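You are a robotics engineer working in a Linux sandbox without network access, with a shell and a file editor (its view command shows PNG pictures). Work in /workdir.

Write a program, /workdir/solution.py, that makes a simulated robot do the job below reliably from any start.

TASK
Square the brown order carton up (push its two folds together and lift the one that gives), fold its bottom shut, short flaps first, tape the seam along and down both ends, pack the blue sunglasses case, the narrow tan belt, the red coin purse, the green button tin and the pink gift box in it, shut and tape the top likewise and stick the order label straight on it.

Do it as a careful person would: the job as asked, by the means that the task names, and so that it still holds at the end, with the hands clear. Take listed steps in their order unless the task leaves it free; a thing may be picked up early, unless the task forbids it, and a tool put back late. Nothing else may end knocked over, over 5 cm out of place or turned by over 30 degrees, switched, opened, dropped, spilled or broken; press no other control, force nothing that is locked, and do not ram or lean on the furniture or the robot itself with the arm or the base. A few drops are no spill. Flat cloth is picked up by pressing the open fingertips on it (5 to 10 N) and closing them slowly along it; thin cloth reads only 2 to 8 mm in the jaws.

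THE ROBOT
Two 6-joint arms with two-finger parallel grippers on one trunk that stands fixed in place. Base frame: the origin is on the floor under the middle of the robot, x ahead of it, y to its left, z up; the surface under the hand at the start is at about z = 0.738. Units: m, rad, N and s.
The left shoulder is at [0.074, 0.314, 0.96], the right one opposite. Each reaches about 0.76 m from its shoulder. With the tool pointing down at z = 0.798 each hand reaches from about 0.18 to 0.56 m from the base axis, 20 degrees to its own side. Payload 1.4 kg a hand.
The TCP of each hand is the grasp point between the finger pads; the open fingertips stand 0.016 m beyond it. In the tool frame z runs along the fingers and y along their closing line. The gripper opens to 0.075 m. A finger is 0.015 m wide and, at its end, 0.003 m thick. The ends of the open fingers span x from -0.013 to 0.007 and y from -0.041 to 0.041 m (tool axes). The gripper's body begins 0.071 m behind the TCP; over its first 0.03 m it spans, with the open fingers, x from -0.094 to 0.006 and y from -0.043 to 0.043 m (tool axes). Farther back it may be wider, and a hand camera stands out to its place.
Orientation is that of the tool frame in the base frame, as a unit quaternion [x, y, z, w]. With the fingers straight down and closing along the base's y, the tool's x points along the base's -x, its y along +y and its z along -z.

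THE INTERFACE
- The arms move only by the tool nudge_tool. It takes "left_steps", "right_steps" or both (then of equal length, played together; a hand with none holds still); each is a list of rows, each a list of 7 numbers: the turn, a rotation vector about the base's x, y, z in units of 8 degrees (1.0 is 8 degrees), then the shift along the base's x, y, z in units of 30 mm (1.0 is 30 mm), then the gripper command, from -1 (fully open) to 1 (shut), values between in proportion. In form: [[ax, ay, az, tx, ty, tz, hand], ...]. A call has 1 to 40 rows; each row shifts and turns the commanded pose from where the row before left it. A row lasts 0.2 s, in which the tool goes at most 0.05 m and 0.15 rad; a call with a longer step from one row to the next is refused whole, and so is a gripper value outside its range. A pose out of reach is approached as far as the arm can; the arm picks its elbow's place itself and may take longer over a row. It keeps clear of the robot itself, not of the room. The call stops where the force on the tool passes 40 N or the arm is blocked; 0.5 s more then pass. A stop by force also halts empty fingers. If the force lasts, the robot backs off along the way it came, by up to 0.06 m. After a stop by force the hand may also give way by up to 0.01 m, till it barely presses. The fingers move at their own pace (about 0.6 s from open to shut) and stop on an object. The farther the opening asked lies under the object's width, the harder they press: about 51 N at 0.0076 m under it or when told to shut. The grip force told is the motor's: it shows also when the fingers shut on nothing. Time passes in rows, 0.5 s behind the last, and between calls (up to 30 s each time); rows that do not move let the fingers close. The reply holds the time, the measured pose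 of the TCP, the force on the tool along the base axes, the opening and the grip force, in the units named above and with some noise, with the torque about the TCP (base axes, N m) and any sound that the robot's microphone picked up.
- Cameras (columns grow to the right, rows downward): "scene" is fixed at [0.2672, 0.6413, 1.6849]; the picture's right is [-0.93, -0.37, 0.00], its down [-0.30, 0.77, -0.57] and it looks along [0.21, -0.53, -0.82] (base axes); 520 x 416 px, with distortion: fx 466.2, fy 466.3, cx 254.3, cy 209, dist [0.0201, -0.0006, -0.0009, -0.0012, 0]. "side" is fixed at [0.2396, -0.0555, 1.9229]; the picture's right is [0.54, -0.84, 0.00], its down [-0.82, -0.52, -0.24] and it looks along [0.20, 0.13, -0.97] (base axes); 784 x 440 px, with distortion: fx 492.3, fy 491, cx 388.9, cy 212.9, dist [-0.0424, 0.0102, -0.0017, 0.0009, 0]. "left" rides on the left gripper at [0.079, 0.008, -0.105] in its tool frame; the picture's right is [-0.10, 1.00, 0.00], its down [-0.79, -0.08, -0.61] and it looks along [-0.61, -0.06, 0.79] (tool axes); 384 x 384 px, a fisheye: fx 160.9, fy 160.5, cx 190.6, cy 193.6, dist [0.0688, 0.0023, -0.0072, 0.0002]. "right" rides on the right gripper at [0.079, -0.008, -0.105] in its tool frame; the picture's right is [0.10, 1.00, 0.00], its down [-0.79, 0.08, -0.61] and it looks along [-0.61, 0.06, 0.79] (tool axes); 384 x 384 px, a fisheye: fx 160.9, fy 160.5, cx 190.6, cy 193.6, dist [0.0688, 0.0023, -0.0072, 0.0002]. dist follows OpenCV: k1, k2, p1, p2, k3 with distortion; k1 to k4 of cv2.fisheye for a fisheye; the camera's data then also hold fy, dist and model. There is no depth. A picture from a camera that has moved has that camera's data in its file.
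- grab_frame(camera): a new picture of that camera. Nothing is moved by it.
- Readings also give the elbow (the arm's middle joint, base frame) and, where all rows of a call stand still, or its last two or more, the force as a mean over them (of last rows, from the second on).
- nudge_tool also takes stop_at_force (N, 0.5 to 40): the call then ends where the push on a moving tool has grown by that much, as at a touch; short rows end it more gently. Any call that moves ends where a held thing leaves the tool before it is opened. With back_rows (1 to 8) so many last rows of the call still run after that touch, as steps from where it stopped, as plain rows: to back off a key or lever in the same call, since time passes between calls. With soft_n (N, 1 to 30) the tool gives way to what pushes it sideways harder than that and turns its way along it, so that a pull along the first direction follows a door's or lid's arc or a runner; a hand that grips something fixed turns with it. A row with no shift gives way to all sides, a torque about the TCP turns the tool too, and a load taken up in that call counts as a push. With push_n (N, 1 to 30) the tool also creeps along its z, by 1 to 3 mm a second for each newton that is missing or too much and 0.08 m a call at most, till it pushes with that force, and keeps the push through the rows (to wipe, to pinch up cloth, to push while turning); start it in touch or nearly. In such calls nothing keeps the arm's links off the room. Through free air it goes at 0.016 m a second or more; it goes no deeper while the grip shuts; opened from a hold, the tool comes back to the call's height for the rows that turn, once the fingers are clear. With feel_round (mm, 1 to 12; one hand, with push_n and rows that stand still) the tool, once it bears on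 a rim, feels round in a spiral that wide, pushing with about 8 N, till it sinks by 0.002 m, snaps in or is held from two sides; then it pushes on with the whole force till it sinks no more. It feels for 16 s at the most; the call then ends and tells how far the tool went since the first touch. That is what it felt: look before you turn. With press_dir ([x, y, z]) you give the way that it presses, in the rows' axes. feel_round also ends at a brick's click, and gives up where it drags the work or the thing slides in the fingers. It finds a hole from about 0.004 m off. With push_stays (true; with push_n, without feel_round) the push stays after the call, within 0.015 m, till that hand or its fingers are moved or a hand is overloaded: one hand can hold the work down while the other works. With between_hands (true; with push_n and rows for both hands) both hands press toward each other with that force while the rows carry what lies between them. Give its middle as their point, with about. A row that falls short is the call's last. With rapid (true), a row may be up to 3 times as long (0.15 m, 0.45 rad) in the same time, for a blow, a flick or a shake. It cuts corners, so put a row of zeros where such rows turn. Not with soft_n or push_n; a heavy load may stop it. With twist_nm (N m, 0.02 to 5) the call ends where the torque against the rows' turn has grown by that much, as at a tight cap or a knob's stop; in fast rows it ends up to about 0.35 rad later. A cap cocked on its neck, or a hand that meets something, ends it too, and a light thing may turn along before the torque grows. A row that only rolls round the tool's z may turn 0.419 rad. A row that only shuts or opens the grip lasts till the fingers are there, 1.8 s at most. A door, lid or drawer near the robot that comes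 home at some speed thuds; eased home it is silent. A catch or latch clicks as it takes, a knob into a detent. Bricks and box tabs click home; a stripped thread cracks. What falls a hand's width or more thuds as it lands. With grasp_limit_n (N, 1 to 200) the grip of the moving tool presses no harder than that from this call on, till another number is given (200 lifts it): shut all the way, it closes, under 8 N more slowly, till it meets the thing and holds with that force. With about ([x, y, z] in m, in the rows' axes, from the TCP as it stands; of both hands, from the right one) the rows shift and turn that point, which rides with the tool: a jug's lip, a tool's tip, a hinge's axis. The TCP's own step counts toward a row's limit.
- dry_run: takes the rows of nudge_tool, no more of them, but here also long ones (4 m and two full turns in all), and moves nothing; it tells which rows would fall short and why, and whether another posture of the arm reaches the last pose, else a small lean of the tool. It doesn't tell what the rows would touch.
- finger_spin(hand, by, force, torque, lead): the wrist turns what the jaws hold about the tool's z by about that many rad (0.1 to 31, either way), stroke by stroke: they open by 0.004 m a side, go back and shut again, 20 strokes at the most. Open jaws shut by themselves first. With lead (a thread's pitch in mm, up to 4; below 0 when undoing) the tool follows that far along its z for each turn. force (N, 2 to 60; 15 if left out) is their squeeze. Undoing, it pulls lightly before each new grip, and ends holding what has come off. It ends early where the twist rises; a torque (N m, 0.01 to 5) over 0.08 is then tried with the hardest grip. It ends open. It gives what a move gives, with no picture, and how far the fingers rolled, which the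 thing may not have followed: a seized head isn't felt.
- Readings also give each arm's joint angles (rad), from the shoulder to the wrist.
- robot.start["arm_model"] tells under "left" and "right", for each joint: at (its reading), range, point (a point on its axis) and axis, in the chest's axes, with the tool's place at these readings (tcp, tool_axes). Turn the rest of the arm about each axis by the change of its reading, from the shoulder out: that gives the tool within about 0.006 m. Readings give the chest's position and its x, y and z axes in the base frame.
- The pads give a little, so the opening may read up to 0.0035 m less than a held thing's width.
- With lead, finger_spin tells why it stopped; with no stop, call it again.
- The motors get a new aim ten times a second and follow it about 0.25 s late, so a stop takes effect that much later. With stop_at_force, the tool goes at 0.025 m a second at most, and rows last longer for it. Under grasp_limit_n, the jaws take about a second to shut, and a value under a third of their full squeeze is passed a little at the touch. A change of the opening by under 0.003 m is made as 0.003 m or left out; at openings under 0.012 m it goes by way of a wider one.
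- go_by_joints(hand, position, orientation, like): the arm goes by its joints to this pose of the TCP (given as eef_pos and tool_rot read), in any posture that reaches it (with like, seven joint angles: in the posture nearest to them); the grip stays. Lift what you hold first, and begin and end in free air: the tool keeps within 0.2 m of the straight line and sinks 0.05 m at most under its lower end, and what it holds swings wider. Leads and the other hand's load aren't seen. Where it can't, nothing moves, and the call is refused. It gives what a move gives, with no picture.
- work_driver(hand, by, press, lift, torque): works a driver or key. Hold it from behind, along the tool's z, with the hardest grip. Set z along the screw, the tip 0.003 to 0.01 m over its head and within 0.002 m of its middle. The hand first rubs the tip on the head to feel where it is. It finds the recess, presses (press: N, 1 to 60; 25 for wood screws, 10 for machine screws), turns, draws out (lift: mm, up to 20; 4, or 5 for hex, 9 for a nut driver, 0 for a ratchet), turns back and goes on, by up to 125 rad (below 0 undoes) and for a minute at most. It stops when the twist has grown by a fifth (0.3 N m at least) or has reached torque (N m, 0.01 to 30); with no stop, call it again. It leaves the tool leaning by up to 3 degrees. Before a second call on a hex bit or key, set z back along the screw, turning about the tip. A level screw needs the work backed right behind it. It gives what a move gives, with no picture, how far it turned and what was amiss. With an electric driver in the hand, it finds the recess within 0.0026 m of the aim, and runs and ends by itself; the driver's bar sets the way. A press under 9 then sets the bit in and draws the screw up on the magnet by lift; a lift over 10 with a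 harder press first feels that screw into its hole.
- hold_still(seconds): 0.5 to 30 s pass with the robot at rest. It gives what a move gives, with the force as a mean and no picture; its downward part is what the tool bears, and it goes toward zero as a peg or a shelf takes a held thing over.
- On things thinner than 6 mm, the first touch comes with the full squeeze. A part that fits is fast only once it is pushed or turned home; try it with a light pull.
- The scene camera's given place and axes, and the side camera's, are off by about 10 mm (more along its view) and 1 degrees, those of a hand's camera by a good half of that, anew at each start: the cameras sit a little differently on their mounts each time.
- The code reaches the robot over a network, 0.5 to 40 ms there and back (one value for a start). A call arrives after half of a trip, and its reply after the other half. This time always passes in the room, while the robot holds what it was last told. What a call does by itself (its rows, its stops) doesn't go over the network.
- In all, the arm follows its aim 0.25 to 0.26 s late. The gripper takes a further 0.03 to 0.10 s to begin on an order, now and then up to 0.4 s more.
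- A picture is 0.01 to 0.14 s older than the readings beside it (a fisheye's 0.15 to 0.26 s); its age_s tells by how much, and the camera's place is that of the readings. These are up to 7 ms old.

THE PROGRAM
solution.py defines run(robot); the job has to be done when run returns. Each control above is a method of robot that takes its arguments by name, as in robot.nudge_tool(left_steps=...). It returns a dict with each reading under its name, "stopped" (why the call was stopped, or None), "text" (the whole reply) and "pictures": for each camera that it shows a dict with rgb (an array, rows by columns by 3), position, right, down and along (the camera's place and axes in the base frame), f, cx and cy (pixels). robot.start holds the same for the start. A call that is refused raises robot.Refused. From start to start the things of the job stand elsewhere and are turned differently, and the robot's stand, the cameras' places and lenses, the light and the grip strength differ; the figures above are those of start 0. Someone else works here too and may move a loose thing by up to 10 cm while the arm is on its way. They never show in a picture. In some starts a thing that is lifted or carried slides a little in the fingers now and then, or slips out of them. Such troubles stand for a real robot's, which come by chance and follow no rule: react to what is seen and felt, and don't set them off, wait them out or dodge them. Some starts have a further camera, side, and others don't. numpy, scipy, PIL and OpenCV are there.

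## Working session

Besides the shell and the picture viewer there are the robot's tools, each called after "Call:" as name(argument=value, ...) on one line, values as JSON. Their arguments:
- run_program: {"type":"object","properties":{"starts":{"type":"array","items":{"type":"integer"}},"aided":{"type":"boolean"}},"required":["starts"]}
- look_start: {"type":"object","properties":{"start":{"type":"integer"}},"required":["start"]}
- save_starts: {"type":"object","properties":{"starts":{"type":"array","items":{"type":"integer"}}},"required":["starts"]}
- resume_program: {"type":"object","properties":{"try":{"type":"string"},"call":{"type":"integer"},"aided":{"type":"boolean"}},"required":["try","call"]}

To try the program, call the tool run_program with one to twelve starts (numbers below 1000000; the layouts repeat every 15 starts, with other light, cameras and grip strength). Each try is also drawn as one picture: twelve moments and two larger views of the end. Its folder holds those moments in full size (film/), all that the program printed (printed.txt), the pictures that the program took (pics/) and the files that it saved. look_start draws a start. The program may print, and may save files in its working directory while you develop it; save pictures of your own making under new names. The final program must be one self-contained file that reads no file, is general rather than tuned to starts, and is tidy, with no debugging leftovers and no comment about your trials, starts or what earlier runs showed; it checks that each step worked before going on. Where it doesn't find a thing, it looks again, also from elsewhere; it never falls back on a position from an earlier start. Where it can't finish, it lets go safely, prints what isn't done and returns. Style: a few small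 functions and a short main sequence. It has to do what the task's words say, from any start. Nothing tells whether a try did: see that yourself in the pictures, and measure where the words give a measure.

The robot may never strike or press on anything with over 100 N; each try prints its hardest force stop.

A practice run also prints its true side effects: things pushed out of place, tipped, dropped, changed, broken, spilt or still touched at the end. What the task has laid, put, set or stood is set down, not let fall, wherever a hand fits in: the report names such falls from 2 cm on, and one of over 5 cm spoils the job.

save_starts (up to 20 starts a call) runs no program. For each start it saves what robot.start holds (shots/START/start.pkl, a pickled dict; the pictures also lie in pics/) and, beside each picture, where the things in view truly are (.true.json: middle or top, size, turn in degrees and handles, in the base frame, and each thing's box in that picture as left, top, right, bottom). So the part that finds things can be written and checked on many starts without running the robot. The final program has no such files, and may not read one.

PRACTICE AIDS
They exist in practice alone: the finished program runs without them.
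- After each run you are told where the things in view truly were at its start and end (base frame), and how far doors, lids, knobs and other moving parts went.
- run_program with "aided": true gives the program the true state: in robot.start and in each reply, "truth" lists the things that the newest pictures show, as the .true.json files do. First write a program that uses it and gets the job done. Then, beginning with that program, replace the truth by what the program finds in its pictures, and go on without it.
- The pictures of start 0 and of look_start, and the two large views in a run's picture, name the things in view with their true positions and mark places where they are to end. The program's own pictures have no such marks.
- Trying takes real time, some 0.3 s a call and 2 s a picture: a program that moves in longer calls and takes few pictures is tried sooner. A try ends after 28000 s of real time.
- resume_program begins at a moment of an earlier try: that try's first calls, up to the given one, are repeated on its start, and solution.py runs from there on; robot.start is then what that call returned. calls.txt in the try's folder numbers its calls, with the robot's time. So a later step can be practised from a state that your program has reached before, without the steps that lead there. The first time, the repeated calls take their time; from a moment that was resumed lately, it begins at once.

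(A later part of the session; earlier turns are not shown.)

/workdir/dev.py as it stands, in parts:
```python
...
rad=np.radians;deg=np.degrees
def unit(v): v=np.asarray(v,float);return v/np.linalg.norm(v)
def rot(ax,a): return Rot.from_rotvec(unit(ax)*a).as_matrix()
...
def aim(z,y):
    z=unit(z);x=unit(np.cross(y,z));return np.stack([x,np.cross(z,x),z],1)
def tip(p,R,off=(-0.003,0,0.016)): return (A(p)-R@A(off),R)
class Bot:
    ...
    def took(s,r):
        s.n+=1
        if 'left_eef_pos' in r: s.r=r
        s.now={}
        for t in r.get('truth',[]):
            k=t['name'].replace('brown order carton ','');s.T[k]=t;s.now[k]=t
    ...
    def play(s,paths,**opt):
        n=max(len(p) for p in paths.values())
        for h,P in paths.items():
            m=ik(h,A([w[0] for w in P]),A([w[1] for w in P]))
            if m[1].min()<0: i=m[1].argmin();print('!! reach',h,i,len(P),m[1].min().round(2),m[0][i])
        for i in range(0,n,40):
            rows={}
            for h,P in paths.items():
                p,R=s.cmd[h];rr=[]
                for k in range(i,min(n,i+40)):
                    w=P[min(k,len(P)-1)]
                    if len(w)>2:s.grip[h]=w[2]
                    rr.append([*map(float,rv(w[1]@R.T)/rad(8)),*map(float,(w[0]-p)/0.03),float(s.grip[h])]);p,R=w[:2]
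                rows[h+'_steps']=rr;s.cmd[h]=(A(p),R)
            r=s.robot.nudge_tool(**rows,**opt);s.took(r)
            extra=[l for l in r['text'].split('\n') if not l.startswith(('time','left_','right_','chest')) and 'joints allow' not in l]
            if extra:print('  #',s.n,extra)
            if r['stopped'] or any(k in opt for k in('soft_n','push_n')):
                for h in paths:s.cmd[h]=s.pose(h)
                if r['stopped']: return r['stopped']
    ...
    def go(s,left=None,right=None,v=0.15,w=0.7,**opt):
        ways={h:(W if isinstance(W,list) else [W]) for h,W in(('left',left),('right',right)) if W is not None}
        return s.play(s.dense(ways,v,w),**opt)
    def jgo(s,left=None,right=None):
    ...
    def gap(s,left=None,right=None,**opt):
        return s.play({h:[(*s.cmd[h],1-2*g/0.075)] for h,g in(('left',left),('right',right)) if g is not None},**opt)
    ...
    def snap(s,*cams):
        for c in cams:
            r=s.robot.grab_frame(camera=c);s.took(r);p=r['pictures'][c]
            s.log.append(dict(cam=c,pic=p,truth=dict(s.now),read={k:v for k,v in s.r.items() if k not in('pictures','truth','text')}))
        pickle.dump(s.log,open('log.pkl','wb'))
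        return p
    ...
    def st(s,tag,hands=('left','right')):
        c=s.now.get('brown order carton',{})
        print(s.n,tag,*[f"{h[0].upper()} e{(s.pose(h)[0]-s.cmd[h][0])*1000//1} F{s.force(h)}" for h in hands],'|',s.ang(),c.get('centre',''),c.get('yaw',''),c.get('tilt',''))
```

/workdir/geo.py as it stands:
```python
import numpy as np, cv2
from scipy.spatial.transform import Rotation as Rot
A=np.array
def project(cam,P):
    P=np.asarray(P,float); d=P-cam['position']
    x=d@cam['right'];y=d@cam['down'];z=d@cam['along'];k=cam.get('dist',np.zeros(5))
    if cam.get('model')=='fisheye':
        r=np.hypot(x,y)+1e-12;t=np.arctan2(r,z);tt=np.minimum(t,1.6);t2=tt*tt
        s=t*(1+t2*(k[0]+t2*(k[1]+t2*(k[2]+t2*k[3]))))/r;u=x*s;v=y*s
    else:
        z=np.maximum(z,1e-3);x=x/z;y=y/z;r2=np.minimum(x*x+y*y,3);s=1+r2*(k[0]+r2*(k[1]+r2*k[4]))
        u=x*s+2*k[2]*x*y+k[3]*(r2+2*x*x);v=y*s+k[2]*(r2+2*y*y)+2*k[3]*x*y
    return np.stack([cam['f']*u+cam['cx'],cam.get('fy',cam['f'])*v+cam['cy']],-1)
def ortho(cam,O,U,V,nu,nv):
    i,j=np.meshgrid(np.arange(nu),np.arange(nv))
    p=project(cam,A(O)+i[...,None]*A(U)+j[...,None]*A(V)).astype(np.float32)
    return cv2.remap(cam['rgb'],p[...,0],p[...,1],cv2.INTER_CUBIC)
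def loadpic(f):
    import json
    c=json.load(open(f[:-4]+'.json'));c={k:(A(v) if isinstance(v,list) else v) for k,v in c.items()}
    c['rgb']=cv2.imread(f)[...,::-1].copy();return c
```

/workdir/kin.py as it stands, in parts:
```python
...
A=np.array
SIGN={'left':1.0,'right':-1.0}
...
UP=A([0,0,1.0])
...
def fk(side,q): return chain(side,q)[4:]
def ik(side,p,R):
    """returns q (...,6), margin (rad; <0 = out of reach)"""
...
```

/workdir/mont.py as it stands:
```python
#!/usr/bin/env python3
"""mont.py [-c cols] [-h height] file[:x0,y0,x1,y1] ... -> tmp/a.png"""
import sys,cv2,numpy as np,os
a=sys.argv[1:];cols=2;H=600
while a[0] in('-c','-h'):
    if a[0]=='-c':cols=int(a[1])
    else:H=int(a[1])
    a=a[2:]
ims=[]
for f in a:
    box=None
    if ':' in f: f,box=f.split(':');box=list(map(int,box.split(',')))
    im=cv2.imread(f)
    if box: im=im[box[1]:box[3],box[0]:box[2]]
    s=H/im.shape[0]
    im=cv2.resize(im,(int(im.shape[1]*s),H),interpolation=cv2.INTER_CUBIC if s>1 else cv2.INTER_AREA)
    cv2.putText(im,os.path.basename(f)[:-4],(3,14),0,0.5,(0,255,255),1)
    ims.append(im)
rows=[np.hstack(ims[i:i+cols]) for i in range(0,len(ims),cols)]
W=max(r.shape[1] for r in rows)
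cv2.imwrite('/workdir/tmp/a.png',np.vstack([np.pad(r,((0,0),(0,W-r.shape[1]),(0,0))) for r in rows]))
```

Call:
run_program(starts=[12], aided=true)

```text
start 12: the program ran to its end; ended at 24 s after 34 calls; force stops 2, the hardest at 47 N; side effects: none; picture: runs/003_start12/film.png
truly, at the start (base frame, m): brown order carton middle [0.396, 0.148, 0.741], turned -95.0 degrees; blue sunglasses case middle [0.452, 0.455, 0.76], turned 134.0 degrees; brown order carton inside top [0.352, 0.151, 0.828], turned -95.0 degrees; narrow tan belt middle [0.423, 0.363, 0.757], turned 131.0 degrees; red coin purse middle [0.49, 0.542, 0.755], turned 136.0 degrees; green button tin middle [0.357, 0.438, 0.755], turned 151.0 degrees; pink gift box middle [0.553, 0.471, 0.758], turned 125.0 degrees; order label middle [0.39, -0.424, 0.814], turned -95.0 degrees; label feeder middle [0.416, -0.426, 0.777], turned -95.0 degrees; red tape gun middle [0.389, -0.263, 0.768], turned -5.0 degrees; brown order carton right wall middle [0.38, -0.057, 0.744], turned to 2.0 degrees (shut 90.0, open 0.0); brown order carton right bottom flap middle [0.29, -0.05, 0.744], turned to -0.0 degrees (shut 90.0, open 0.0); cream picking tray middle [0.454, 0.457, 0.745], turned 131.0 degrees; brown order carton back wall middle [0.383, -0.022, 0.751], turned to 178.0 degrees (shut 90.0, open 0.0); brown order carton back bottom flap middle [0.289, -0.014, 0.751], turned to 0.0 degrees (shut 90.0, open 0.0); brown order carton back top flap middle [0.476, -0.029, 0.751], turned to 0.0 degrees (shut 90.0, open 0.0)
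truly, at the end (base frame, m): brown order carton middle [0.394, 0.176, 0.741], turned -99.0 degrees; blue sunglasses case middle [0.456, 0.478, 0.76], turned 135.0 degrees; brown order carton inside top [0.35, 0.183, 0.828], turned -99.0 degrees; narrow tan belt middle [0.428, 0.386, 0.757], turned 132.0 degrees; red coin purse middle [0.494, 0.565, 0.755], turned 137.0 degrees; green button tin middle [0.361, 0.461, 0.755], turned 152.0 degrees; pink gift box middle [0.557, 0.494, 0.758], turned 126.0 degrees; order label middle [0.39, -0.424, 0.814], turned -95.0 degrees; brown order carton left wall middle [0.399, 0.211, 0.751], turned to 4.2 degrees (shut 90.0, open 0.0); brown order carton left bottom flap middle [0.31, 0.225, 0.751], turned to 0.0 degrees (shut 90.0, open 0.0); brown order carton left top flap middle [0.488, 0.197, 0.751], turned to -0.0 degrees (shut 90.0, open 0.0); brown order carton front bottom flap middle [0.301, 0.191, 0.741], turned to 0.1 degrees (shut 90.0, open 0.0); red tape gun middle [0.389, -0.264, 0.768], turned -5.0 degrees; brown order carton front top flap middle [0.486, 0.161, 0.741], turned to 0.3 degrees (shut 90.0, open 0.0); brown order carton right wall middle [0.362, -0.026, 0.747], turned to 4.2 degrees (shut 90.0, open 0.0); cream picking tray middle [0.458, 0.48, 0.745], turned 132.0 degrees
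truly, parts that move: brown order carton right wall turns from 90 (shut) to 0 (open) degrees: 2 at the start, 2 to 34.5 on the way, 4.2 at the end; brown order carton right bottom flap turns from 90 (shut) to 0 (open) degrees: -0 at the start, -0.2 to -0 on the way, -0.2 at the end; brown order carton back wall turns from 90 (shut) to 0 (open) degrees: 178 at the start, 145.5 to 178 on the way, 175.8 at the end; brown order carton back bottom flap turns from 90 (shut) to 0 (open) degrees: 0 at the start, 0 to 0 on the way, 0 at the end; brown order carton back top flap turns from 90 (shut) to 0 (open) degrees: 0 at the start, 0 to 0 on the way, 0 at the end; brown order carton left wall turns from 90 (shut) to 0 (open) degrees: 2 at the start, 2 to 34.5 on the way, 4.2 at the end; brown order carton left top flap turns from 90 (shut) to 0 (open) degrees: 0 at the start, 0 to 0 on the way, -0 at the end; brown order carton left bottom flap turns from 90 (shut) to 0 (open) degrees: 0 at the start, 0 to 0 on the way, 0 at the end
0
12 0.005 L e[-1.  4. -1.] F[1.9 2.9 4.9] R e[-2. -9. -1.] F[-0.1 -8.   9.2] | bbf=0 bw=178 lbf=0 ltf=0 lw=2 rbf=0 rw=2 [0.396, 0.148, 0.741] -95.0 0
13 0 L e[-1.  8. -1.] F[1.5 4.8 7. ] R e[ -3. -13.  -1.] F[ -0.1 -12.5  16.4] | bbf=0 bw=178 lbf=0 ltf=0 lw=2 rbf=0 rw=2 [0.396, 0.148, 0.741] -95.0 0
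14 -0.005 L e[-1. 11. -1.] F[2.8 7.2 8.8] R e[ -4. -17.  -1.] F[  0.  -14.6  17.8] | bbf=0 bw=178 lbf=0 ltf=0 lw=2 rbf=0 rw=2 [0.396, 0.148, 0.741] -95.0 0
18 5 L e[-2.  7. -2.] F[-1.3  1.2  2.6] R e[-4. -6. -4.] F[ 2.  -1.6 -1.7] | bbf=0 bw=178 lbf=0 ltf=0 lw=2 rbf=0 rw=2 [0.397, 0.153, 0.741] -95.0 0
19 10 L e[-1.  7. -2.] F[-2.   2.5  2.9] R e[-3. -8. -5.] F[-1.2 -2.7 -1.8] | bbf=0 bw=178 lbf=0 ltf=0 lw=2 rbf=0 rw=2 [0.396, 0.153, 0.744] -95.0 1
20 20 L e[-1.  8. -2.] F[-1.5  3.3  2.5] R e[ -6. -15.  -9.] F[ 0.1 -6.8 -1.5] | bbf=0 bw=178 lbf=0 ltf=0 lw=2 rbf=0 rw=2 [0.396, 0.155, 0.749] -95.0 4
21 30 L e[-1. 11. -2.] F[-0.9  5.3  4.7] R e[-10. -22. -12.] F[-1.8 -9.7 -1. ] | bbf=0 bw=168 lbf=0 ltf=0 lw=11 rbf=0 rw=11 [0.395, 0.158, 0.746] -96.0 2
24 45 L e[ 0. 18. -2.] F[ 2.2  8.7 10.1] R e[-14. -33. -15.] F[  0.6 -15.5   5. ] | bbf=0 bw=154 fbf=0 lbf=0 ltf=0 lw=25 rbf=0 rw=25 [0.396, 0.165, 0.741] -96.0 0
25 60 L e[ 0. 22. -3.] F[ 1.5 12.7 12.2] R e[-19. -46. -18.] F[  0.1 -22.9  13.1] | bbf=0 bw=145 fbf=0 lbf=0 ltf=0 lw=34 rbf=0 rw=34 [0.396, 0.17, 0.741] -97.0 0
  # 26 ['stops so far: 1, the hardest at 47 N', 'stopped in row 3 (right hand): the force on the tool passed its limit at 47 N (the readings are from after the stop); the commanded pose is now the measured one']
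26 75 L e[0. 0. 0.] F[0.1 3.8 5.6] R e[0. 0. 0.] F[-0.1 -3.4  0.7] | bbf=0 bw=149 fbf=0 lbf=0 ltf=0 lw=30 rbf=0 rw=30 [0.394, 0.176, 0.746] -99.0 2
  # 27 ['stops so far: 2, the hardest at 47 N', 'stopped in row 7 (right hand): the force on the tool passed its limit at 45 N (the readings are from after the stop); the commanded pose is now the measured one']
27 90 L e[0. 0. 0.] F[-1.7  3.   4.7] R e[0. 0. 0.] F[ 1.2 -2.9  0.3] | bbf=0 bw=148 fbf=0 lbf=0 ltf=0 lw=31 rbf=0 rw=31 [0.392, 0.18, 0.746] -100.0 2
  # 30 ['stops so far: 2, the hardest at 47 N']
30 back L e[ 0. -1.  0.] F[-1.4  2.4  4.7] R e[ 6. 12.  2.] F[0.6 0.7 0.3] | bw=175 fbf=0 ftf=0 lbf=0 ltf=0 lw=4 rbf=0 rw=4 [0.394, 0.176, 0.741] -99.0 0
  # 31 ['stops so far: 2, the hardest at 47 N']
31 back L e[ 0. -1.  0.] F[-0.3  2.6  3.9] R e[ 7. 13. -1.] F[2.3 0.1 0.2] | fbf=0 ftf=0 lbf=0 ltf=0 lw=4 rw=4 [0.394, 0.176, 0.741] -99.0 0
```

```bash
cd /workdir/runs/003_start12; head -11 printed.txt | cut -c1-110; ls pics | grep png | tr '\n' ' '; ../../mont.py -c 3 -h 450 $(ls pics/*.png | tail -n +7 | head -7)
```

```text
[ 0.044  0.498 -0.866]
1 above L e[1. 2. 0.] F[-2.5 -0.5 -0.6] R e[-1.  0.  2.] F[ 0.3 -0.3  0.3] | bbf=0 bw=178 lbf=0 ltf=0 lw=2 rbf
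5 0.01 L e[1. 1. 1.] F[-0.5  0.6  0.6] R e[-1.  2.  1.] F[0.1 0.4 0.5] | bbf=0 bw=178 lbf=0 ltf=0 lw=2 rbf=0 r
6 0.005 L e[0. 1. 2.] F[-1.6 -0.9  2.5] R e[-1.  1.  0.] F[-1.1 -0.7  0.1] | bbf=0 bw=178 lbf=0 ltf=0 lw=2 rbf
7 0 L e[-1. -1.  4.] F[-0.5 -0.1  7.5] R e[0. 1. 0.] F[-0.5  0.1  0.8] | bbf=0 bw=178 lbf=0 ltf=0 lw=2 rbf=0 r
8 -0.005 L e[-3. -3.  7.] F[-0.6  1.5  9.8] R e[0. 2. 3.] F[-1.8 -1.1  9.4] | bbf=0 bw=178 lbf=0 ltf=0 lw=2 rb
9 -0.01 L e[-5. -5.  9.] F[ 0.7  2.  13.9] R e[-1.  3.  7.] F[-0.4 -4.7 18.6] | bbf=0 bw=178 lbf=0 ltf=0 lw=2 
10 0.0 L e[-4. -4.  2.] F[ 1.4 -0.2  0.9] R e[-1.  2. -1.] F[2.2 0.4 0.5] | bbf=0 bw=178 lbf=0 ltf=0 lw=2 rbf=
11 0.01 L e[-2.  0. -1.] F[2.1 1.1 1.8] R e[-2. -4. -1.] F[ 0.9 -6.4  6. ] | bbf=0 bw=178 lbf=0 ltf=0 lw=2 rbf
12 0.005 L e[-1.  4. -1.] F[1.9 2.9 4.9] R e[-2. -9. -1.] F[-0.1 -8.   9.2] | bbf=0 bw=178 lbf=0 ltf=0 lw=2 rb
13 0 L e[-1.  8. -1.] F[1.5 4.8 7. ] R e[ -3. -13.  -1.] F[ -0.1 -12.5  16.4] | bbf=0 bw=178 lbf=0 ltf=0 lw=2 
000_left.png 000_right.png 000_scene.png 000_side.png 003_left.png 004_right.png 017_left.png 018_right.png 019_side.png 024_scene.png 025_side.png 031_scene.png 032_side.png 035_scene.png 036_left.png 037_right.png 
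```

View /workdir/tmp/a.png

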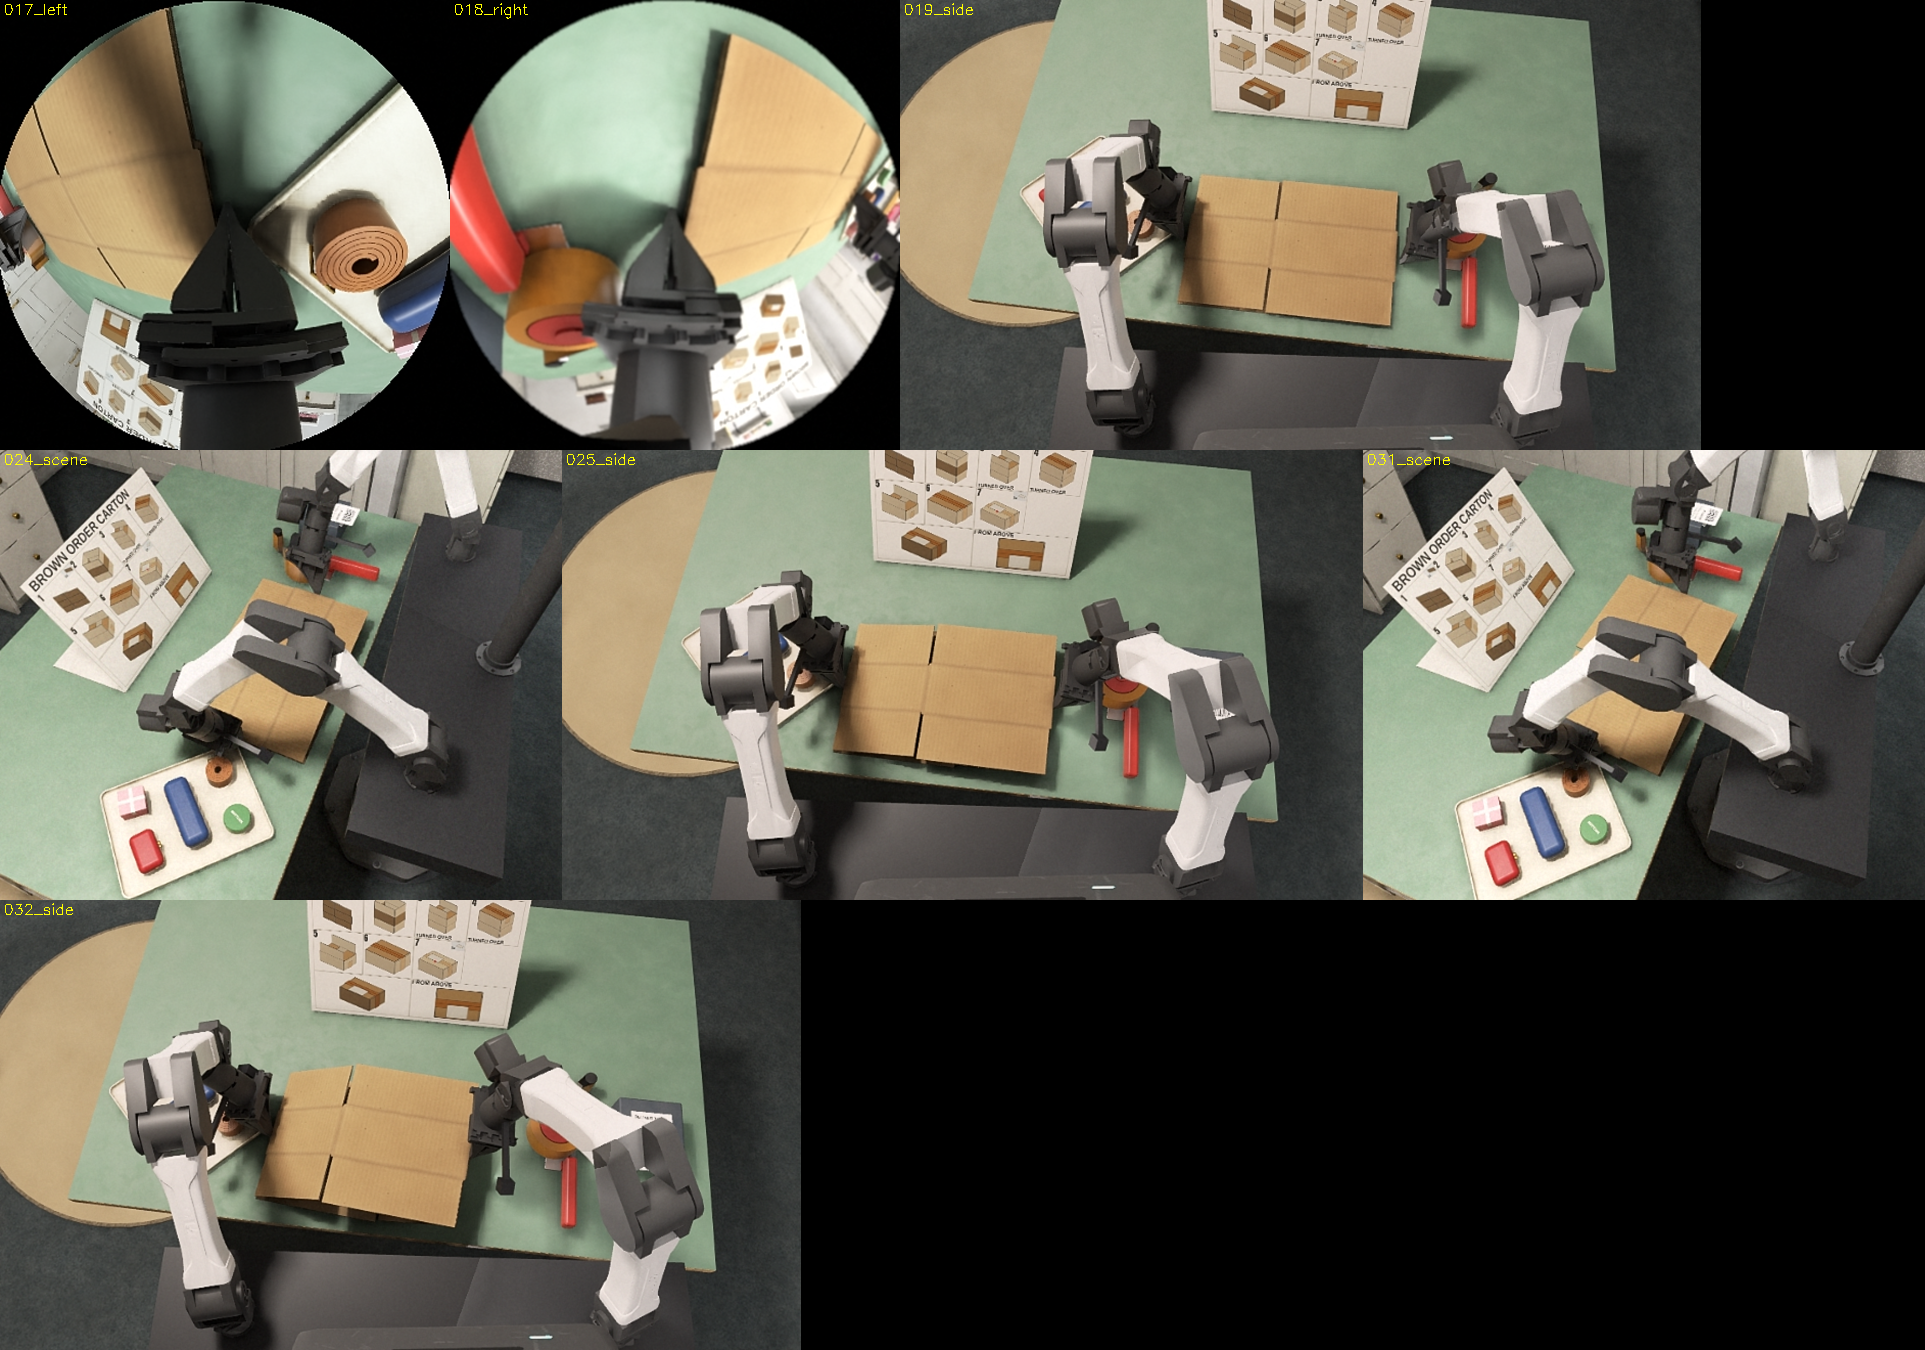

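```bash
cd /workdir; sed -i "s/if not l.startswith(('time','left_','right_','chest'))/if not l.startswith(('time','left_','right_','chest','stops so'))/" dev.py; cat > solution.py <<'E'
import sys; sys.path.insert(0,'/workdir')
from dev import *
def run(robot):
    b=Bot(robot);c=b.T['brown order carton'];zt=c['foot_top_z'][0]
    u=rot(UP,rad(c['yaw']))@[1,0,0];v=np.cross(UP,u);O=A(c['centre'])-0.12*u;O[2]=zt
    P=lambda a,z,x=0:O+a*u+z*UP+x*v
    Rt=lambda t:rot(v,rad(t))@rot(u,rad(20))@aim(-UP,-u)
    b.grip={'left':1,'right':1}
    b.jgo(tip(P(-0.02,0.1),Rt(-20)),tip(P(0.425,0.1),Rt(15)))
    b.go(tip(P(-0.02,0.004),Rt(-20)),tip(P(0.425,0.004),Rt(15)));b.st('low')
    for d in (0.005,-0.005):
        b.go(tip(P(-d,.002),Rt(-20)),tip(P(0.408+d,.003),Rt(15)));b.st(d)
    def arc(th,r,al):
        return tip(P(0.24+r*np.cos(rad(th)),r*np.sin(rad(th))),Rt(al))
    def Lf(t): return tip(P(0.003,0.002),Rt(-t))
    for th,r,al in ((10,.160,15),(20,.160,20),(30,.160,30),(40,.160,50),(50,.15,60),(55,.135,60),(70,.135,55),(90,.135,50)):
        b.go(Lf(20+th/5),arc(th,r,al),v=0.06);b.st(th)
    b.snap('scene','right')
    for top in (90,105,120):
        b.go(Lf(top-52),arc(90,.135,45));
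        b.go(right=arc(top,.135,40));b.st(top)
        b.go(right=[arc(t,.135,45) for t in np.linspace(top,top-55,6)]);b.st('back')
    b.snap('scene','left','right')
E
```

```text
(no output)
```

Call:
run_program(starts=[4], aided=true)

```text
start 4: the program ran to its end; ended at 28 s after 26 calls; force stops 0; side effects: none; picture: runs/004_start4/film.png
truly, at the start (base frame, m): brown order carton middle [0.511, 0.155, 0.741], turned -95.0 degrees; blue sunglasses case middle [0.521, 0.509, 0.76], turned -55.0 degrees; brown order carton inside top [0.467, 0.159, 0.828], turned -95.0 degrees; narrow tan belt middle [0.565, 0.595, 0.757], turned -58.0 degrees; red coin purse middle [0.47, 0.43, 0.755], turned -53.0 degrees; green button tin middle [0.617, 0.51, 0.755], turned -38.0 degrees; pink gift box middle [0.419, 0.51, 0.758], turned -64.0 degrees; order label middle [0.549, -0.458, 0.814], turned -74.0 degrees; brown order carton back bottom flap middle [0.403, -0.006, 0.751], turned to 0.0 degrees (shut 90.0, open 0.0); brown order carton right bottom flap middle [0.404, -0.041, 0.744], turned to -0.0 degrees (shut 90.0, open 0.0); brown order carton front bottom flap middle [0.418, 0.163, 0.741], turned to 0.0 degrees (shut 90.0, open 0.0); brown order carton back wall middle [0.497, -0.014, 0.751], turned to 178.0 degrees (shut 90.0, open 0.0); brown order carton left bottom flap middle [0.425, 0.198, 0.748], turned to 0.0 degrees (shut 90.0, open 0.0); brown order carton left wall middle [0.514, 0.19, 0.748], turned to 2.0 degrees (shut 90.0, open 0.0); brown order carton back top flap middle [0.59, -0.022, 0.751], turned to 0.0 degrees (shut 90.0, open 0.0); cream picking tray middle [0.519, 0.508, 0.745], turned -58.0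 degrees
truly, at the end (base frame, m): brown order carton middle [0.51, 0.144, 0.741], turned -94.0 degrees; blue sunglasses case middle [0.521, 0.51, 0.76], turned -55.0 degrees; brown order carton inside top [0.465, 0.148, 0.828], turned -94.0 degrees; narrow tan belt middle [0.565, 0.595, 0.757], turned -58.0 degrees; red coin purse middle [0.469, 0.43, 0.755], turned -53.0 degrees; green button tin middle [0.617, 0.51, 0.755], turned -38.0 degrees; pink gift box middle [0.419, 0.511, 0.758], turned -64.0 degrees; order label middle [0.549, -0.458, 0.814], turned -74.0 degrees; brown order carton left wall middle [0.512, 0.179, 0.748], turned to 2.0 degrees (shut 90.0, open 0.0); brown order carton back wall middle [0.497, -0.025, 0.751], turned to 178.0 degrees (shut 90.0, open 0.0); brown order carton left bottom flap middle [0.423, 0.186, 0.748], turned to 0.0 degrees (shut 90.0, open 0.0); brown order carton left top flap middle [0.602, 0.172, 0.748], turned to 0.0 degrees (shut 90.0, open 0.0); brown order carton back bottom flap middle [0.403, -0.018, 0.751], turned to 0.0 degrees (shut 90.0, open 0.0); brown order carton back top flap middle [0.59, -0.032, 0.751], turned to 0.0 degrees (shut 90.0, open 0.0); brown order carton front bottom flap middle [0.416, 0.151, 0.741], turned to 0.0 degrees (shut 90.0, open 0.0); brown order carton front top flap middle [0.603, 0.137, 0.741], turned to 0.0 degrees (shut 90.0, open 0.0)
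truly, parts that move: brown order carton back bottom flap turns from 90 (shut) to 0 (open) degrees: 0 at the start, 0 to 0 on the way, 0 at the end; brown order carton right bottom flap turns from 90 (shut) to 0 (open) degrees: -0 at the start, -0 to -0 on the way, -0 at the end; brown order carton front bottom flap turns from 90 (shut) to 0 (open) degrees: 0 at the start, 0 to 0 on the way, 0 at the end; brown order carton back wall turns from 90 (shut) to 0 (open) degrees: 178 at the start, 178 to 178 on the way, 178 at the end; brown order carton left bottom flap turns from 90 (shut) to 0 (open) degrees: 0 at the start, 0 to 0 on the way, 0 at the end; brown order carton left wall turns from 90 (shut) to 0 (open) degrees: 2 at the start, 2 to 2 on the way, 2 at the end; brown order carton back top flap turns from 90 (shut) to 0 (open) degrees: 0 at the start, 0 to 0 on the way, 0 at the end; brown order carton left top flap turns from 90 (shut) to 0 (open) degrees: 0 at the start, 0 to 0 on the way, 0 at the end
2 low L e[-1.  0.  1.] F[-0.8 -0.2  2.9] R e[0. 0. 2.] F[-1.8  0.4  0.7] | bbf=0 bw=178 fbf=0 lbf=0 ltf=0 lw=2 rbf=0 [0.511, 0.155, 0.741] -95.0 0
3 0.005 L e[ 0. 10.  2.] F[-0.2  6.6 11.1] R e[-1.  0.  0.] F[-1.3 -0.4  1.3] | bbf=0 btf=0 bw=178 lbf=0 ltf=0 lw=2 rbf=0 [0.511, 0.155, 0.741] -95.0 0
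4 -0.005 L e[ 1. 18.  2.] F[-2.2  9.7 13.9] R e[ 0. -3.  0.] F[-2.1 -1.9  2.8] | bbf=0 btf=0 bw=178 lbf=0 ltf=0 lw=2 rbf=0 [0.512, 0.159, 0.741] -95.0 0
5 10 L e[ 1. 17.  1.] F[-5.5  8.  14.3] R e[ 1. -2. -2.] F[ 1.6 -0.1 -0.7] | bbf=0 bw=178 fbf=0 lbf=0 ltf=0 lw=2 rbf=0 [0.512, 0.164, 0.741] -95.0 0
6 20 L e[ 0. 17.  1.] F[-4.5  8.4 13.9] R e[ 0. -1. -2.] F[3.2 1.1 0. ] | bbf=0 btf=0 bw=178 fbf=0 lbf=0 ltf=0 lw=2 rbf=0 [0.512, 0.164, 0.741] -95.0 0
7 30 L e[ 1. 16.  2.] F[-3.6  8.4 13. ] R e[-1. -1. -2.] F[ 1.2  0.3 -0.5] | bbf=0 btf=0 bw=178 fbf=0 lbf=0 ltf=0 lw=2 rbf=0 [0.512, 0.164, 0.741] -95.0 0
8 40 L e[ 2. 12.  2.] F[-2.1  8.7 14.7] R e[ 1. -1.  2.] F[-1.2  0.8  0.7] | bbf=0 bw=178 fbf=0 ftf=0 lbf=0 ltf=0 lw=2 rbf=0 [0.512, 0.164, 0.741] -95.0 0
9 50 L e[ 3. 10.  2.] F[-2.7  8.3 12.5] R e[ 0. -2.  0.] F[-2.8 -1.2 -0.1] | bbf=0 btf=0 bw=178 fbf=0 lbf=0 ltf=0 lw=2 rbf=0 [0.512, 0.162, 0.741] -95.0 0
10 55 L e[ 3. 10.  2.] F[-1.5  6.7 10.2] R e[-2.  0.  0.] F[-1.7 -0.1  0.9] | bbf=0 btf=0 bw=178 fbf=0 lbf=0 ltf=0 lw=2 rbf=0 [0.512, 0.161, 0.741] -95.0 0
11 70 L e[3. 8. 3.] F[-2.4  6.   9.1] R e[ 0. -2. -1.] F[-1.   0.1 -0.4] | bbf=0 btf=0 bw=178 fbf=0 lbf=0 ltf=0 lw=2 rbf=0 [0.512, 0.16, 0.741] -95.0 0
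12 90 L e[4. 6. 3.] F[-1.2  5.1  8. ] R e[ 0. -1.  2.] F[-1.9 -1.8  0.8] | bbf=0 btf=0 bw=178 fbf=0 ftf=0 lbf=0 ltf=0 lw=2 [0.511, 0.156, 0.741] -95.0 0
16 90 L e[4. 6. 3.] F[-1.4  5.1  7.3] R e[0. 0. 2.] F[-3.6 -1.6  0.4] | bbf=0 btf=0 bw=178 fbf=0 ftf=0 lbf=0 ltf=0 lw=2 rbf=0   
17 back L e[4. 6. 3.] F[-1.3  6.2  7.7] R e[1. 0. 3.] F[0.2 0.8 0. ] | bbf=0 btf=0 bw=178 fbf=0 ftf=0 lbf=0 ltf=0 lw=2 rbf=0   
19 105 L e[3. 1. 4.] F[-0.3  1.8  3.7] R e[-1.  0.  2.] F[-2.2 -1.5 -1.4] | bbf=0 btf=0 bw=178 fbf=0 ftf=0 lbf=0 ltf=0 lw=2 rbf=0   
20 back L e[3. 1. 4.] F[-0.7  2.   3.4] R e[-1. -1. -1.] F[ 0.3 -0.1  0.8] | bbf=0 btf=0 bw=178 fbf=0 ftf=0 lbf=0 ltf=0 lw=2 rbf=0   
22 120 L e[ 3. -1. 10.] F[1.1 0.  7.4] R e[0. 0. 1.] F[-3.3 -2.6  0.4] | bbf=0 btf=0 bw=178 fbf=0 ftf=0 lbf=0 ltf=0 lw=2 rbf=0   
23 back L e[ 3. -1. 10.] F[1.7 2.3 7.9] R e[ 0. -1. -1.] F[ 2.   0.7 -0.7] | bbf=0 btf=0 bw=178 fbf=0 ftf=0 lbf=0 ltf=0 lw=2 rbf=0
```

```bash
cd /workdir; cat > solution.py <<'E'
import sys; sys.path.insert(0,'/workdir')
from dev import *
def run(robot):
    b=Bot(robot);g=np.random.default_rng(1)
    def pick(h):
        s=SIGN[h]
        while True:
            p=A([g.uniform(.3,.52),s*g.uniform(.12,.45),g.uniform(.88,1.05)])
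            z=unit([g.uniform(-.2,1.6),s*g.uniform(-1.6,.5),-1])
            R=rot(z,g.uniform(-1.6,1.6))@aim(z,[0,1,0]);q,m=ik(h,p,R)
            if m>0.1 and (p+R@[.09,0,-.11])[2]>0.88 and s*(p+R@[.09,0,-.11])[1]>0.08: return p,R
    b.snap('scene','side','left','right')
    for i in range(22):
        L,R=pick('left'),pick('right')
        b.jgo(L,R);b.snap('left','right')
        if i in(5,10):
            for d in(.1,-.1):
                b.jgo(fk('left',ik('left',*L)[0]+d*A([1,-.5,.5,1,1,1])),fk('right',ik('right',*R)[0]+d*A([1,-.5,.5,1,1,1])));b.jgo(L,R);b.snap('left','right')
            b.took(robot.hold_still(seconds=1));b.snap('left','right')
        if i%6==0:b.snap('scene','side')
    for gp in(0.05,0.025,0):
        b.gap(gp,gp);b.snap('left','right')
E
```

```text
(no output)
```

Call:
run_program(starts=[4,13,8], aided=true)

```text
start 4: the program ran to its end; ended at 85 s after 109 calls; force stops 0; side effects: none; picture: runs/005_start4/film.png
truly, at the start (base frame, m): brown order carton middle [0.511, 0.155, 0.741], turned -95.0 degrees; blue sunglasses case middle [0.521, 0.509, 0.76], turned -55.0 degrees; brown order carton inside top [0.467, 0.159, 0.828], turned -95.0 degrees; narrow tan belt middle [0.565, 0.595, 0.757], turned -58.0 degrees; red coin purse middle [0.47, 0.43, 0.755], turned -53.0 degrees; green button tin middle [0.617, 0.51, 0.755], turned -38.0 degrees; pink gift box middle [0.419, 0.51, 0.758], turned -64.0 degrees; order label middle [0.549, -0.458, 0.814], turned -74.0 degrees; brown order carton back bottom flap middle [0.403, -0.006, 0.751], turned to 0.0 degrees (shut 90.0, open 0.0); brown order carton right bottom flap middle [0.404, -0.041, 0.744], turned to -0.0 degrees (shut 90.0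, open 0.0); brown order carton front bottom flap middle [0.418, 0.163, 0.741], turned to 0.0 degrees (shut 90.0, open 0.0); brown order carton back wall middle [0.497, -0.014, 0.751], turned to 178.0 degrees (shut 90.0, open 0.0); brown order carton left bottom flap middle [0.425, 0.198, 0.748], turned to 0.0 degrees (shut 90.0, open 0.0); brown order carton left wall middle [0.514, 0.19, 0.748], turned to 2.0 degrees (shut 90.0, open 0.0); brown order carton back top flap middle [0.59, -0.022, 0.751], turned to 0.0 degrees (shut 90.0, open 0.0); cream picking tray middle [0.519, 0.508, 0.745], turned -58.0 degrees
truly, at the end (base frame, m): brown order carton middle [0.511, 0.155, 0.741], turned -95.0 degrees; blue sunglasses case middle [0.521, 0.509, 0.76], turned -55.0 degrees; brown order carton inside top [0.467, 0.159, 0.828], turned -95.0 degrees; narrow tan belt middle [0.565, 0.595, 0.757], turned -58.0 degrees; red coin purse middle [0.47, 0.43, 0.755], turned -53.0 degrees; green button tin middle [0.617, 0.51, 0.755], turned -38.0 degrees; pink gift box middle [0.419, 0.51, 0.758], turned -64.0 degrees; order label middle [0.549, -0.458, 0.814], turned -74.0 degrees; brown order carton left bottom flap middle [0.425, 0.198, 0.748], turned to 0.0 degrees (shut 90.0, open 0.0); brown order carton front bottom flap middle [0.418, 0.163, 0.741], turned to 0.0 degrees (shut 90.0, open 0.0); brown order carton left wall middle [0.514, 0.19, 0.748], turned to 2.0 degrees (shut 90.0, open 0.0); brown order carton back bottom flap middle [0.403, -0.006, 0.751], turned to 0.0 degrees (shut 90.0, open 0.0); brown order carton left top flap middle [0.604, 0.183, 0.748], turned to 0.0 degrees (shut 90.0, open 0.0); brown order carton back wall middle [0.497, -0.014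, 0.751], turned to 178.0 degrees (shut 90.0, open 0.0); brown order carton front top flap middle [0.605, 0.147, 0.741], turned to 0.0 degrees (shut 90.0, open 0.0); red tape gun middle [0.488, -0.281, 0.768], turned 3.0 degrees
truly, parts that move: brown order carton back bottom flap turns from 90 (shut) to 0 (open) degrees: 0 at the start, 0 to 0 on the way, 0 at the end; brown order carton right bottom flap turns from 90 (shut) to 0 (open) degrees: -0 at the start, -0 to -0 on the way, -0 at the end; brown order carton front bottom flap turns from 90 (shut) to 0 (open) degrees: 0 at the start, 0 to 0 on the way, 0 at the end; brown order carton back wall turns from 90 (shut) to 0 (open) degrees: 178 at the start, 178 to 178 on the way, 178 at the end; brown order carton left bottom flap turns from 90 (shut) to 0 (open) degrees: 0 at the start, 0 to 0 on the way, 0 at the end; brown order carton left wall turns from 90 (shut) to 0 (open) degrees: 2 at the start, 2 to 2 on the way, 2 at the end; brown order carton back top flap turns from 90 (shut) to 0 (open) degrees: 0 at the start, 0 to 0 on the way, 0 at the end; brown order carton left top flap turns from 90 (shut) to 0 (open) degrees: 0 at the start, 0 to 0 on the way, 0 at the end

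start 13: the program ran to its end; ended at 84 s after 109 calls; force stops 0; side effects: none; picture: runs/005_start13/film.png
truly, at the start (base frame, m): brown order carton middle [0.526, 0.122, 0.751], turned -92.0 degrees; blue sunglasses case middle [0.587, 0.422, 0.77], turned 101.0 degrees; brown order carton inside top [0.482, 0.123, 0.838], turned -92.0 degrees; narrow tan belt middle [0.514, 0.361, 0.767], turned 98.0 degrees; red coin purse middle [0.667, 0.474, 0.765], turned 103.0 degrees; green button tin middle [0.499, 0.459, 0.765], turned 118.0 degrees; pink gift box middle [0.681, 0.38, 0.769], turned 92.0 degrees; order label middle [0.55, -0.449, 0.825], turned -92.0 degrees; brown order carton back bottom flap middle [0.428, -0.045, 0.761], turned to 0.0 degrees (shut 90.0, open 0.0); brown order carton right bottom flap middle [0.431, -0.08, 0.754], turned to -0.0 degrees (shut 90.0, open 0.0); brown order carton front bottom flap middle [0.433, 0.125, 0.751], turned to 0.0 degrees (shut 90.0, open 0.0); brown order carton back wall middle [0.522, -0.048, 0.761], turned to 178.0 degrees (shut 90.0, open 0.0); brown order carton left bottom flap middle [0.438, 0.16, 0.758], turned to 0.0 degrees (shut 90.0, open 0.0); brown order carton left wall middle [0.527, 0.157, 0.758], turned to 2.0 degrees (shut 90.0, open 0.0); brown order carton back top flap middle [0.616, -0.05, 0.761], turned to 0.0 degrees (shut 90.0, open 0.0); red tape gun middle [0.541, -0.288, 0.778], turned -2.0 degrees
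truly, at the end (base frame, m): brown order carton middle [0.526, 0.122, 0.751], turned -92.0 degrees; blue sunglasses case middle [0.587, 0.422, 0.77], turned 101.0 degrees; brown order carton inside top [0.482, 0.123, 0.838], turned -92.0 degrees; narrow tan belt middle [0.514, 0.361, 0.767], turned 98.0 degrees; red coin purse middle [0.667, 0.474, 0.765], turned 103.0 degrees; green button tin middle [0.499, 0.459, 0.765], turned 118.0 degrees; pink gift box middle [0.681, 0.38, 0.769], turned 92.0 degrees; order label middle [0.55, -0.449, 0.825], turned -92.0 degrees; brown order carton left bottom flap middle [0.438, 0.16, 0.758], turned to 0.0 degrees (shut 90.0, open 0.0); brown order carton back bottom flap middle [0.428, -0.045, 0.761], turned to 0.0 degrees (shut 90.0, open 0.0); brown order carton front bottom flap middle [0.433, 0.125, 0.751], turned to 0.0 degrees (shut 90.0, open 0.0); brown order carton left wall middle [0.527, 0.157, 0.758], turned to 2.0 degrees (shut 90.0, open 0.0); brown order carton back wall middle [0.522, -0.048, 0.761], turned to 178.0 degrees (shut 90.0, open 0.0); brown order carton left top flap middle [0.617, 0.155, 0.758], turned to 0.0 degrees (shut 90.0, open 0.0); brown order carton front top flap middle [0.62, 0.12, 0.751], turned to 0.0 degrees (shut 90.0, open 0.0); red tape gun middle [0.541, -0.288, 0.778], turned -2.0 degrees
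truly, parts that move: brown order carton back bottom flap turns from 90 (shut) to 0 (open) degrees: 0 at the start, 0 to 0 on the way, 0 at the end; brown order carton right bottom flap turns from 90 (shut) to 0 (open) degrees: -0 at the start, -0 to -0 on the way, -0 at the end; brown order carton front bottom flap turns from 90 (shut) to 0 (open) degrees: 0 at the start, 0 to 0 on the way, 0 at the end; brown order carton back wall turns from 90 (shut) to 0 (open) degrees: 178 at the start, 178 to 178 on the way, 178 at the end; brown order carton left bottom flap turns from 90 (shut) to 0 (open) degrees: 0 at the start, 0 to 0 on the way, 0 at the end; brown order carton left wall turns from 90 (shut) to 0 (open) degrees: 2 at the start, 2 to 2 on the way, 2 at the end; brown order carton back top flap turns from 90 (shut) to 0 (open) degrees: 0 at the start, 0 to 0 on the way, 0 at the end; brown order carton right wall turns from 90 (shut) to 0 (open) degrees: 2 at the start, 2 to 2 on the way, 2 at the end

start 8: the program ran to its end; ended at 86 s after 109 calls; force stops 0; side effects: none; picture: runs/005_start8/film.png
truly, at the start (base frame, m): blue sunglasses case middle [0.594, 0.458, 0.76], turned -1.0 degrees; brown order carton inside top [0.385, 0.145, 0.827], turned -84.0 degrees; narrow tan belt middle [0.549, 0.543, 0.757], turned -4.0 degrees; red coin purse middle [0.629, 0.37, 0.755], turned 1.0 degrees; green button tin middle [0.649, 0.537, 0.754], turned 16.0 degrees; pink gift box middle [0.534, 0.376, 0.758], turned -10.0 degrees; order label middle [0.481, -0.439, 0.814], turned -114.0 degrees; brown order carton back bottom flap middle [0.353, -0.028, 0.75], turned to 0.0 degrees (shut 90.0, open 0.0); brown order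 carton front bottom flap middle [0.336, 0.141, 0.741], turned to 0.0 degrees (shut 90.0, open 0.0); brown order carton left bottom flap middle [0.337, 0.176, 0.747], turned to 0.0 degrees (shut 90.0, open 0.0); brown order carton back wall middle [0.446, -0.019, 0.75], turned to 178.0 degrees (shut 90.0, open 0.0); brown order carton right wall middle [0.449, -0.055, 0.744], turned to 2.0 degrees (shut 90.0, open 0.0); brown order carton left wall middle [0.426, 0.185, 0.747], turned to 2.0 degrees (shut 90.0, open 0.0); brown order carton back top flap middle [0.539, -0.01, 0.75], turned to 0.0 degrees (shut 90.0, open 0.0); brown order carton front top flap middle [0.523, 0.159, 0.741], turned to 0.0 degrees (shut 90.0, open 0.0); brown order carton left top flap middle [0.516, 0.193, 0.747], turned to 0.0 degrees (shut 90.0, open 0.0)
truly, at the end (base frame, m): brown order carton middle [0.43, 0.15, 0.741], turned -84.0 degrees; blue sunglasses case middle [0.594, 0.458, 0.76], turned -1.0 degrees; brown order carton inside top [0.385, 0.145, 0.827], turned -84.0 degrees; narrow tan belt middle [0.549, 0.543, 0.757], turned -4.0 degrees; red coin purse middle [0.629, 0.37, 0.755], turned 1.0 degrees; green button tin middle [0.649, 0.537, 0.754], turned 16.0 degrees; pink gift box middle [0.534, 0.376, 0.758], turned -10.0 degrees; order label middle [0.481, -0.439, 0.814], turned -114.0 degrees; brown order carton back bottom flap middle [0.353, -0.028, 0.75], turned to 0.0 degrees (shut 90.0, open 0.0); brown order carton left wall middle [0.426, 0.185, 0.747], turned to 2.0 degrees (shut 90.0, open 0.0); brown order carton left top flap middle [0.516, 0.193, 0.747], turned to 0.0 degrees (shut 90.0, open 0.0); brown order carton left bottom flap middle [0.337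, 0.176, 0.747], turned to 0.0 degrees (shut 90.0, open 0.0); brown order carton front top flap middle [0.523, 0.159, 0.741], turned to 0.0 degrees (shut 90.0, open 0.0); brown order carton right wall middle [0.449, -0.055, 0.744], turned to 2.0 degrees (shut 90.0, open 0.0); brown order carton front bottom flap middle [0.336, 0.141, 0.741], turned to 0.0 degrees (shut 90.0, open 0.0); brown order carton back wall middle [0.446, -0.019, 0.75], turned to 178.0 degrees (shut 90.0, open 0.0)
truly, parts that move: brown order carton back bottom flap turns from 90 (shut) to 0 (open) degrees: 0 at the start, 0 to 0 on the way, 0 at the end; brown order carton front bottom flap turns from 90 (shut) to 0 (open) degrees: 0 at the start, 0 to 0 on the way, 0 at the end; brown order carton left bottom flap turns from 90 (shut) to 0 (open) degrees: 0 at the start, 0 to 0 on the way, 0 at the end; brown order carton back wall turns from 90 (shut) to 0 (open) degrees: 178 at the start, 178 to 178 on the way, 178 at the end; brown order carton right wall turns from 90 (shut) to 0 (open) degrees: 2 at the start, 2 to 2 on the way, 2 at the end; brown order carton left wall turns from 90 (shut) to 0 (open) degrees: 2 at the start, 2 to 2 on the way, 2 at the end; brown order carton back top flap turns from 90 (shut) to 0 (open) degrees: 0 at the start, 0 to 0 on the way, 0 at the end; brown order carton front top flap turns from 90 (shut) to 0 (open) degrees: 0 at the start, 0 to 0 on the way, 0 at the end
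```

```bash
cd /workdir; for d in runs/00[5-7]*; do echo $d $(stat -c %y $d/solution.py $d/log.pkl | cut -c12-19); done
```

```text
runs/005_start13 21:56:28 21:58:13
runs/005_start4 21:56:32 21:58:16
runs/005_start8 21:56:32 21:58:14
```

```bash
cd /workdir; cat >> geo.py <<'E'
def rays(cam,px):
    """unit rays in the camera's axes"""
    px=np.asarray(px,float);k=cam['dist'];u=(px[...,0]-cam['cx'])/cam['f'];v=(px[...,1]-cam['cy'])/cam['fy']
    if cam.get('model')=='fisheye':
        r=np.hypot(u,v)+1e-12;t=np.linspace(0,1.5,300);t2=t*t
        t=np.interp(r,t*(1+t2*(k[0]+t2*(k[1]+t2*(k[2]+t2*k[3])))),t)
        return np.stack([u/r*np.sin(t),v/r*np.sin(t),np.cos(t)],-1)
    x,y=u,v
    for _ in range(6):
        r2=x*x+y*y;s=1+r2*(k[0]+r2*(k[1]+r2*k[4]))
        x,y=(u-2*k[2]*x*y-k[3]*(r2+2*x*x))/s,(v-k[2]*(r2+2*y*y)-2*k[3]*x*y)/s
    d=np.stack([x,y,np.ones_like(x)],-1);return d/np.linalg.norm(d,axis=-1,keepdims=True)
def axes(cam): return np.stack([cam['right'],cam['down'],cam['along']],1)
E
cat > feat.py <<'E'
from dev import *
import sys
for d in sys.argv[1:]:
    L=pickle.load(open(d+'/log.pkl','rb'));sift=cv2.SIFT_create(1500,contrastThreshold=0.02)
    masks={}
    for h in SIGN:
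        S=A([l['pic']['rgb'].max(2) for l in L if l['cam']==h]);m=(np.percentile(S,85,axis=0)>125).astype(np.uint8)
        cv2.imwrite(f'tmp/med_{h}.png',np.median(A([l['pic']['rgb'] for l in L if l['cam']==h]),0)[...,::-1])
    F=[];t=time.time()
    for l in L:
        im=cv2.cvtColor(l['pic']['rgb'],cv2.COLOR_RGB2GRAY);m=None
        if l['cam'] in SIGN:
            m=np.zeros(im.shape,np.uint8);cv2.circle(m,(192,192),183,255,-1)
            cv2.fillPoly(m,[A([(150,160),(160,240),(220,240),(228,160),(305,250),(260,310),(270,384),(110,384),(120,310),(75,250)])],0)
        k,de=sift.detectAndCompute(im,m);px=A([p.pt for p in k])-0.25
        de=np.sqrt(de/de.sum(1,keepdims=True));F.append((px,rays(l['pic'],px),de))
    M=[]
    for i in range(len(L)):
        for j in range(i):
            S=F[i][2]@F[j][2].T;a=S.argmax(1);top=np.partition(S,-2,axis=1)[:,-2:]
            ok=((1-top[:,1])<0.6*(1-top[:,0]))&(S.argmax(0)[a]==np.arange(len(a)))
            M+=[(i,k,j,a[k]) for k in np.nonzero(ok)[0]]
    print(d,len(M),np.mean([len(f[0]) for f in F]),time.time()-t)
    pickle.dump(([f[:2] for f in F],A(M)),open(d+'/feat.pkl','wb'))
E
python3 feat.py runs/005_start*; ./mont.py -c 4 -h 384 tmp/med_left.png tmp/med_right.png $(ls runs/005_start4/pics/*left.png | sed -n '4p;14p;20p;30p;31p;32p')
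```

```text
runs/005_start13 106783 561.3648648648649 4.532055377960205
runs/005_start4 98981 539.0945945945946 4.11061692237854
runs/005_start8 97854 541.8513513513514 4.114989757537842[ WARN:0@0.284] global loadsave.cpp:1063 imwrite_ Unsupported depth image for selected encoder is fallbacked to CV_8U.
```

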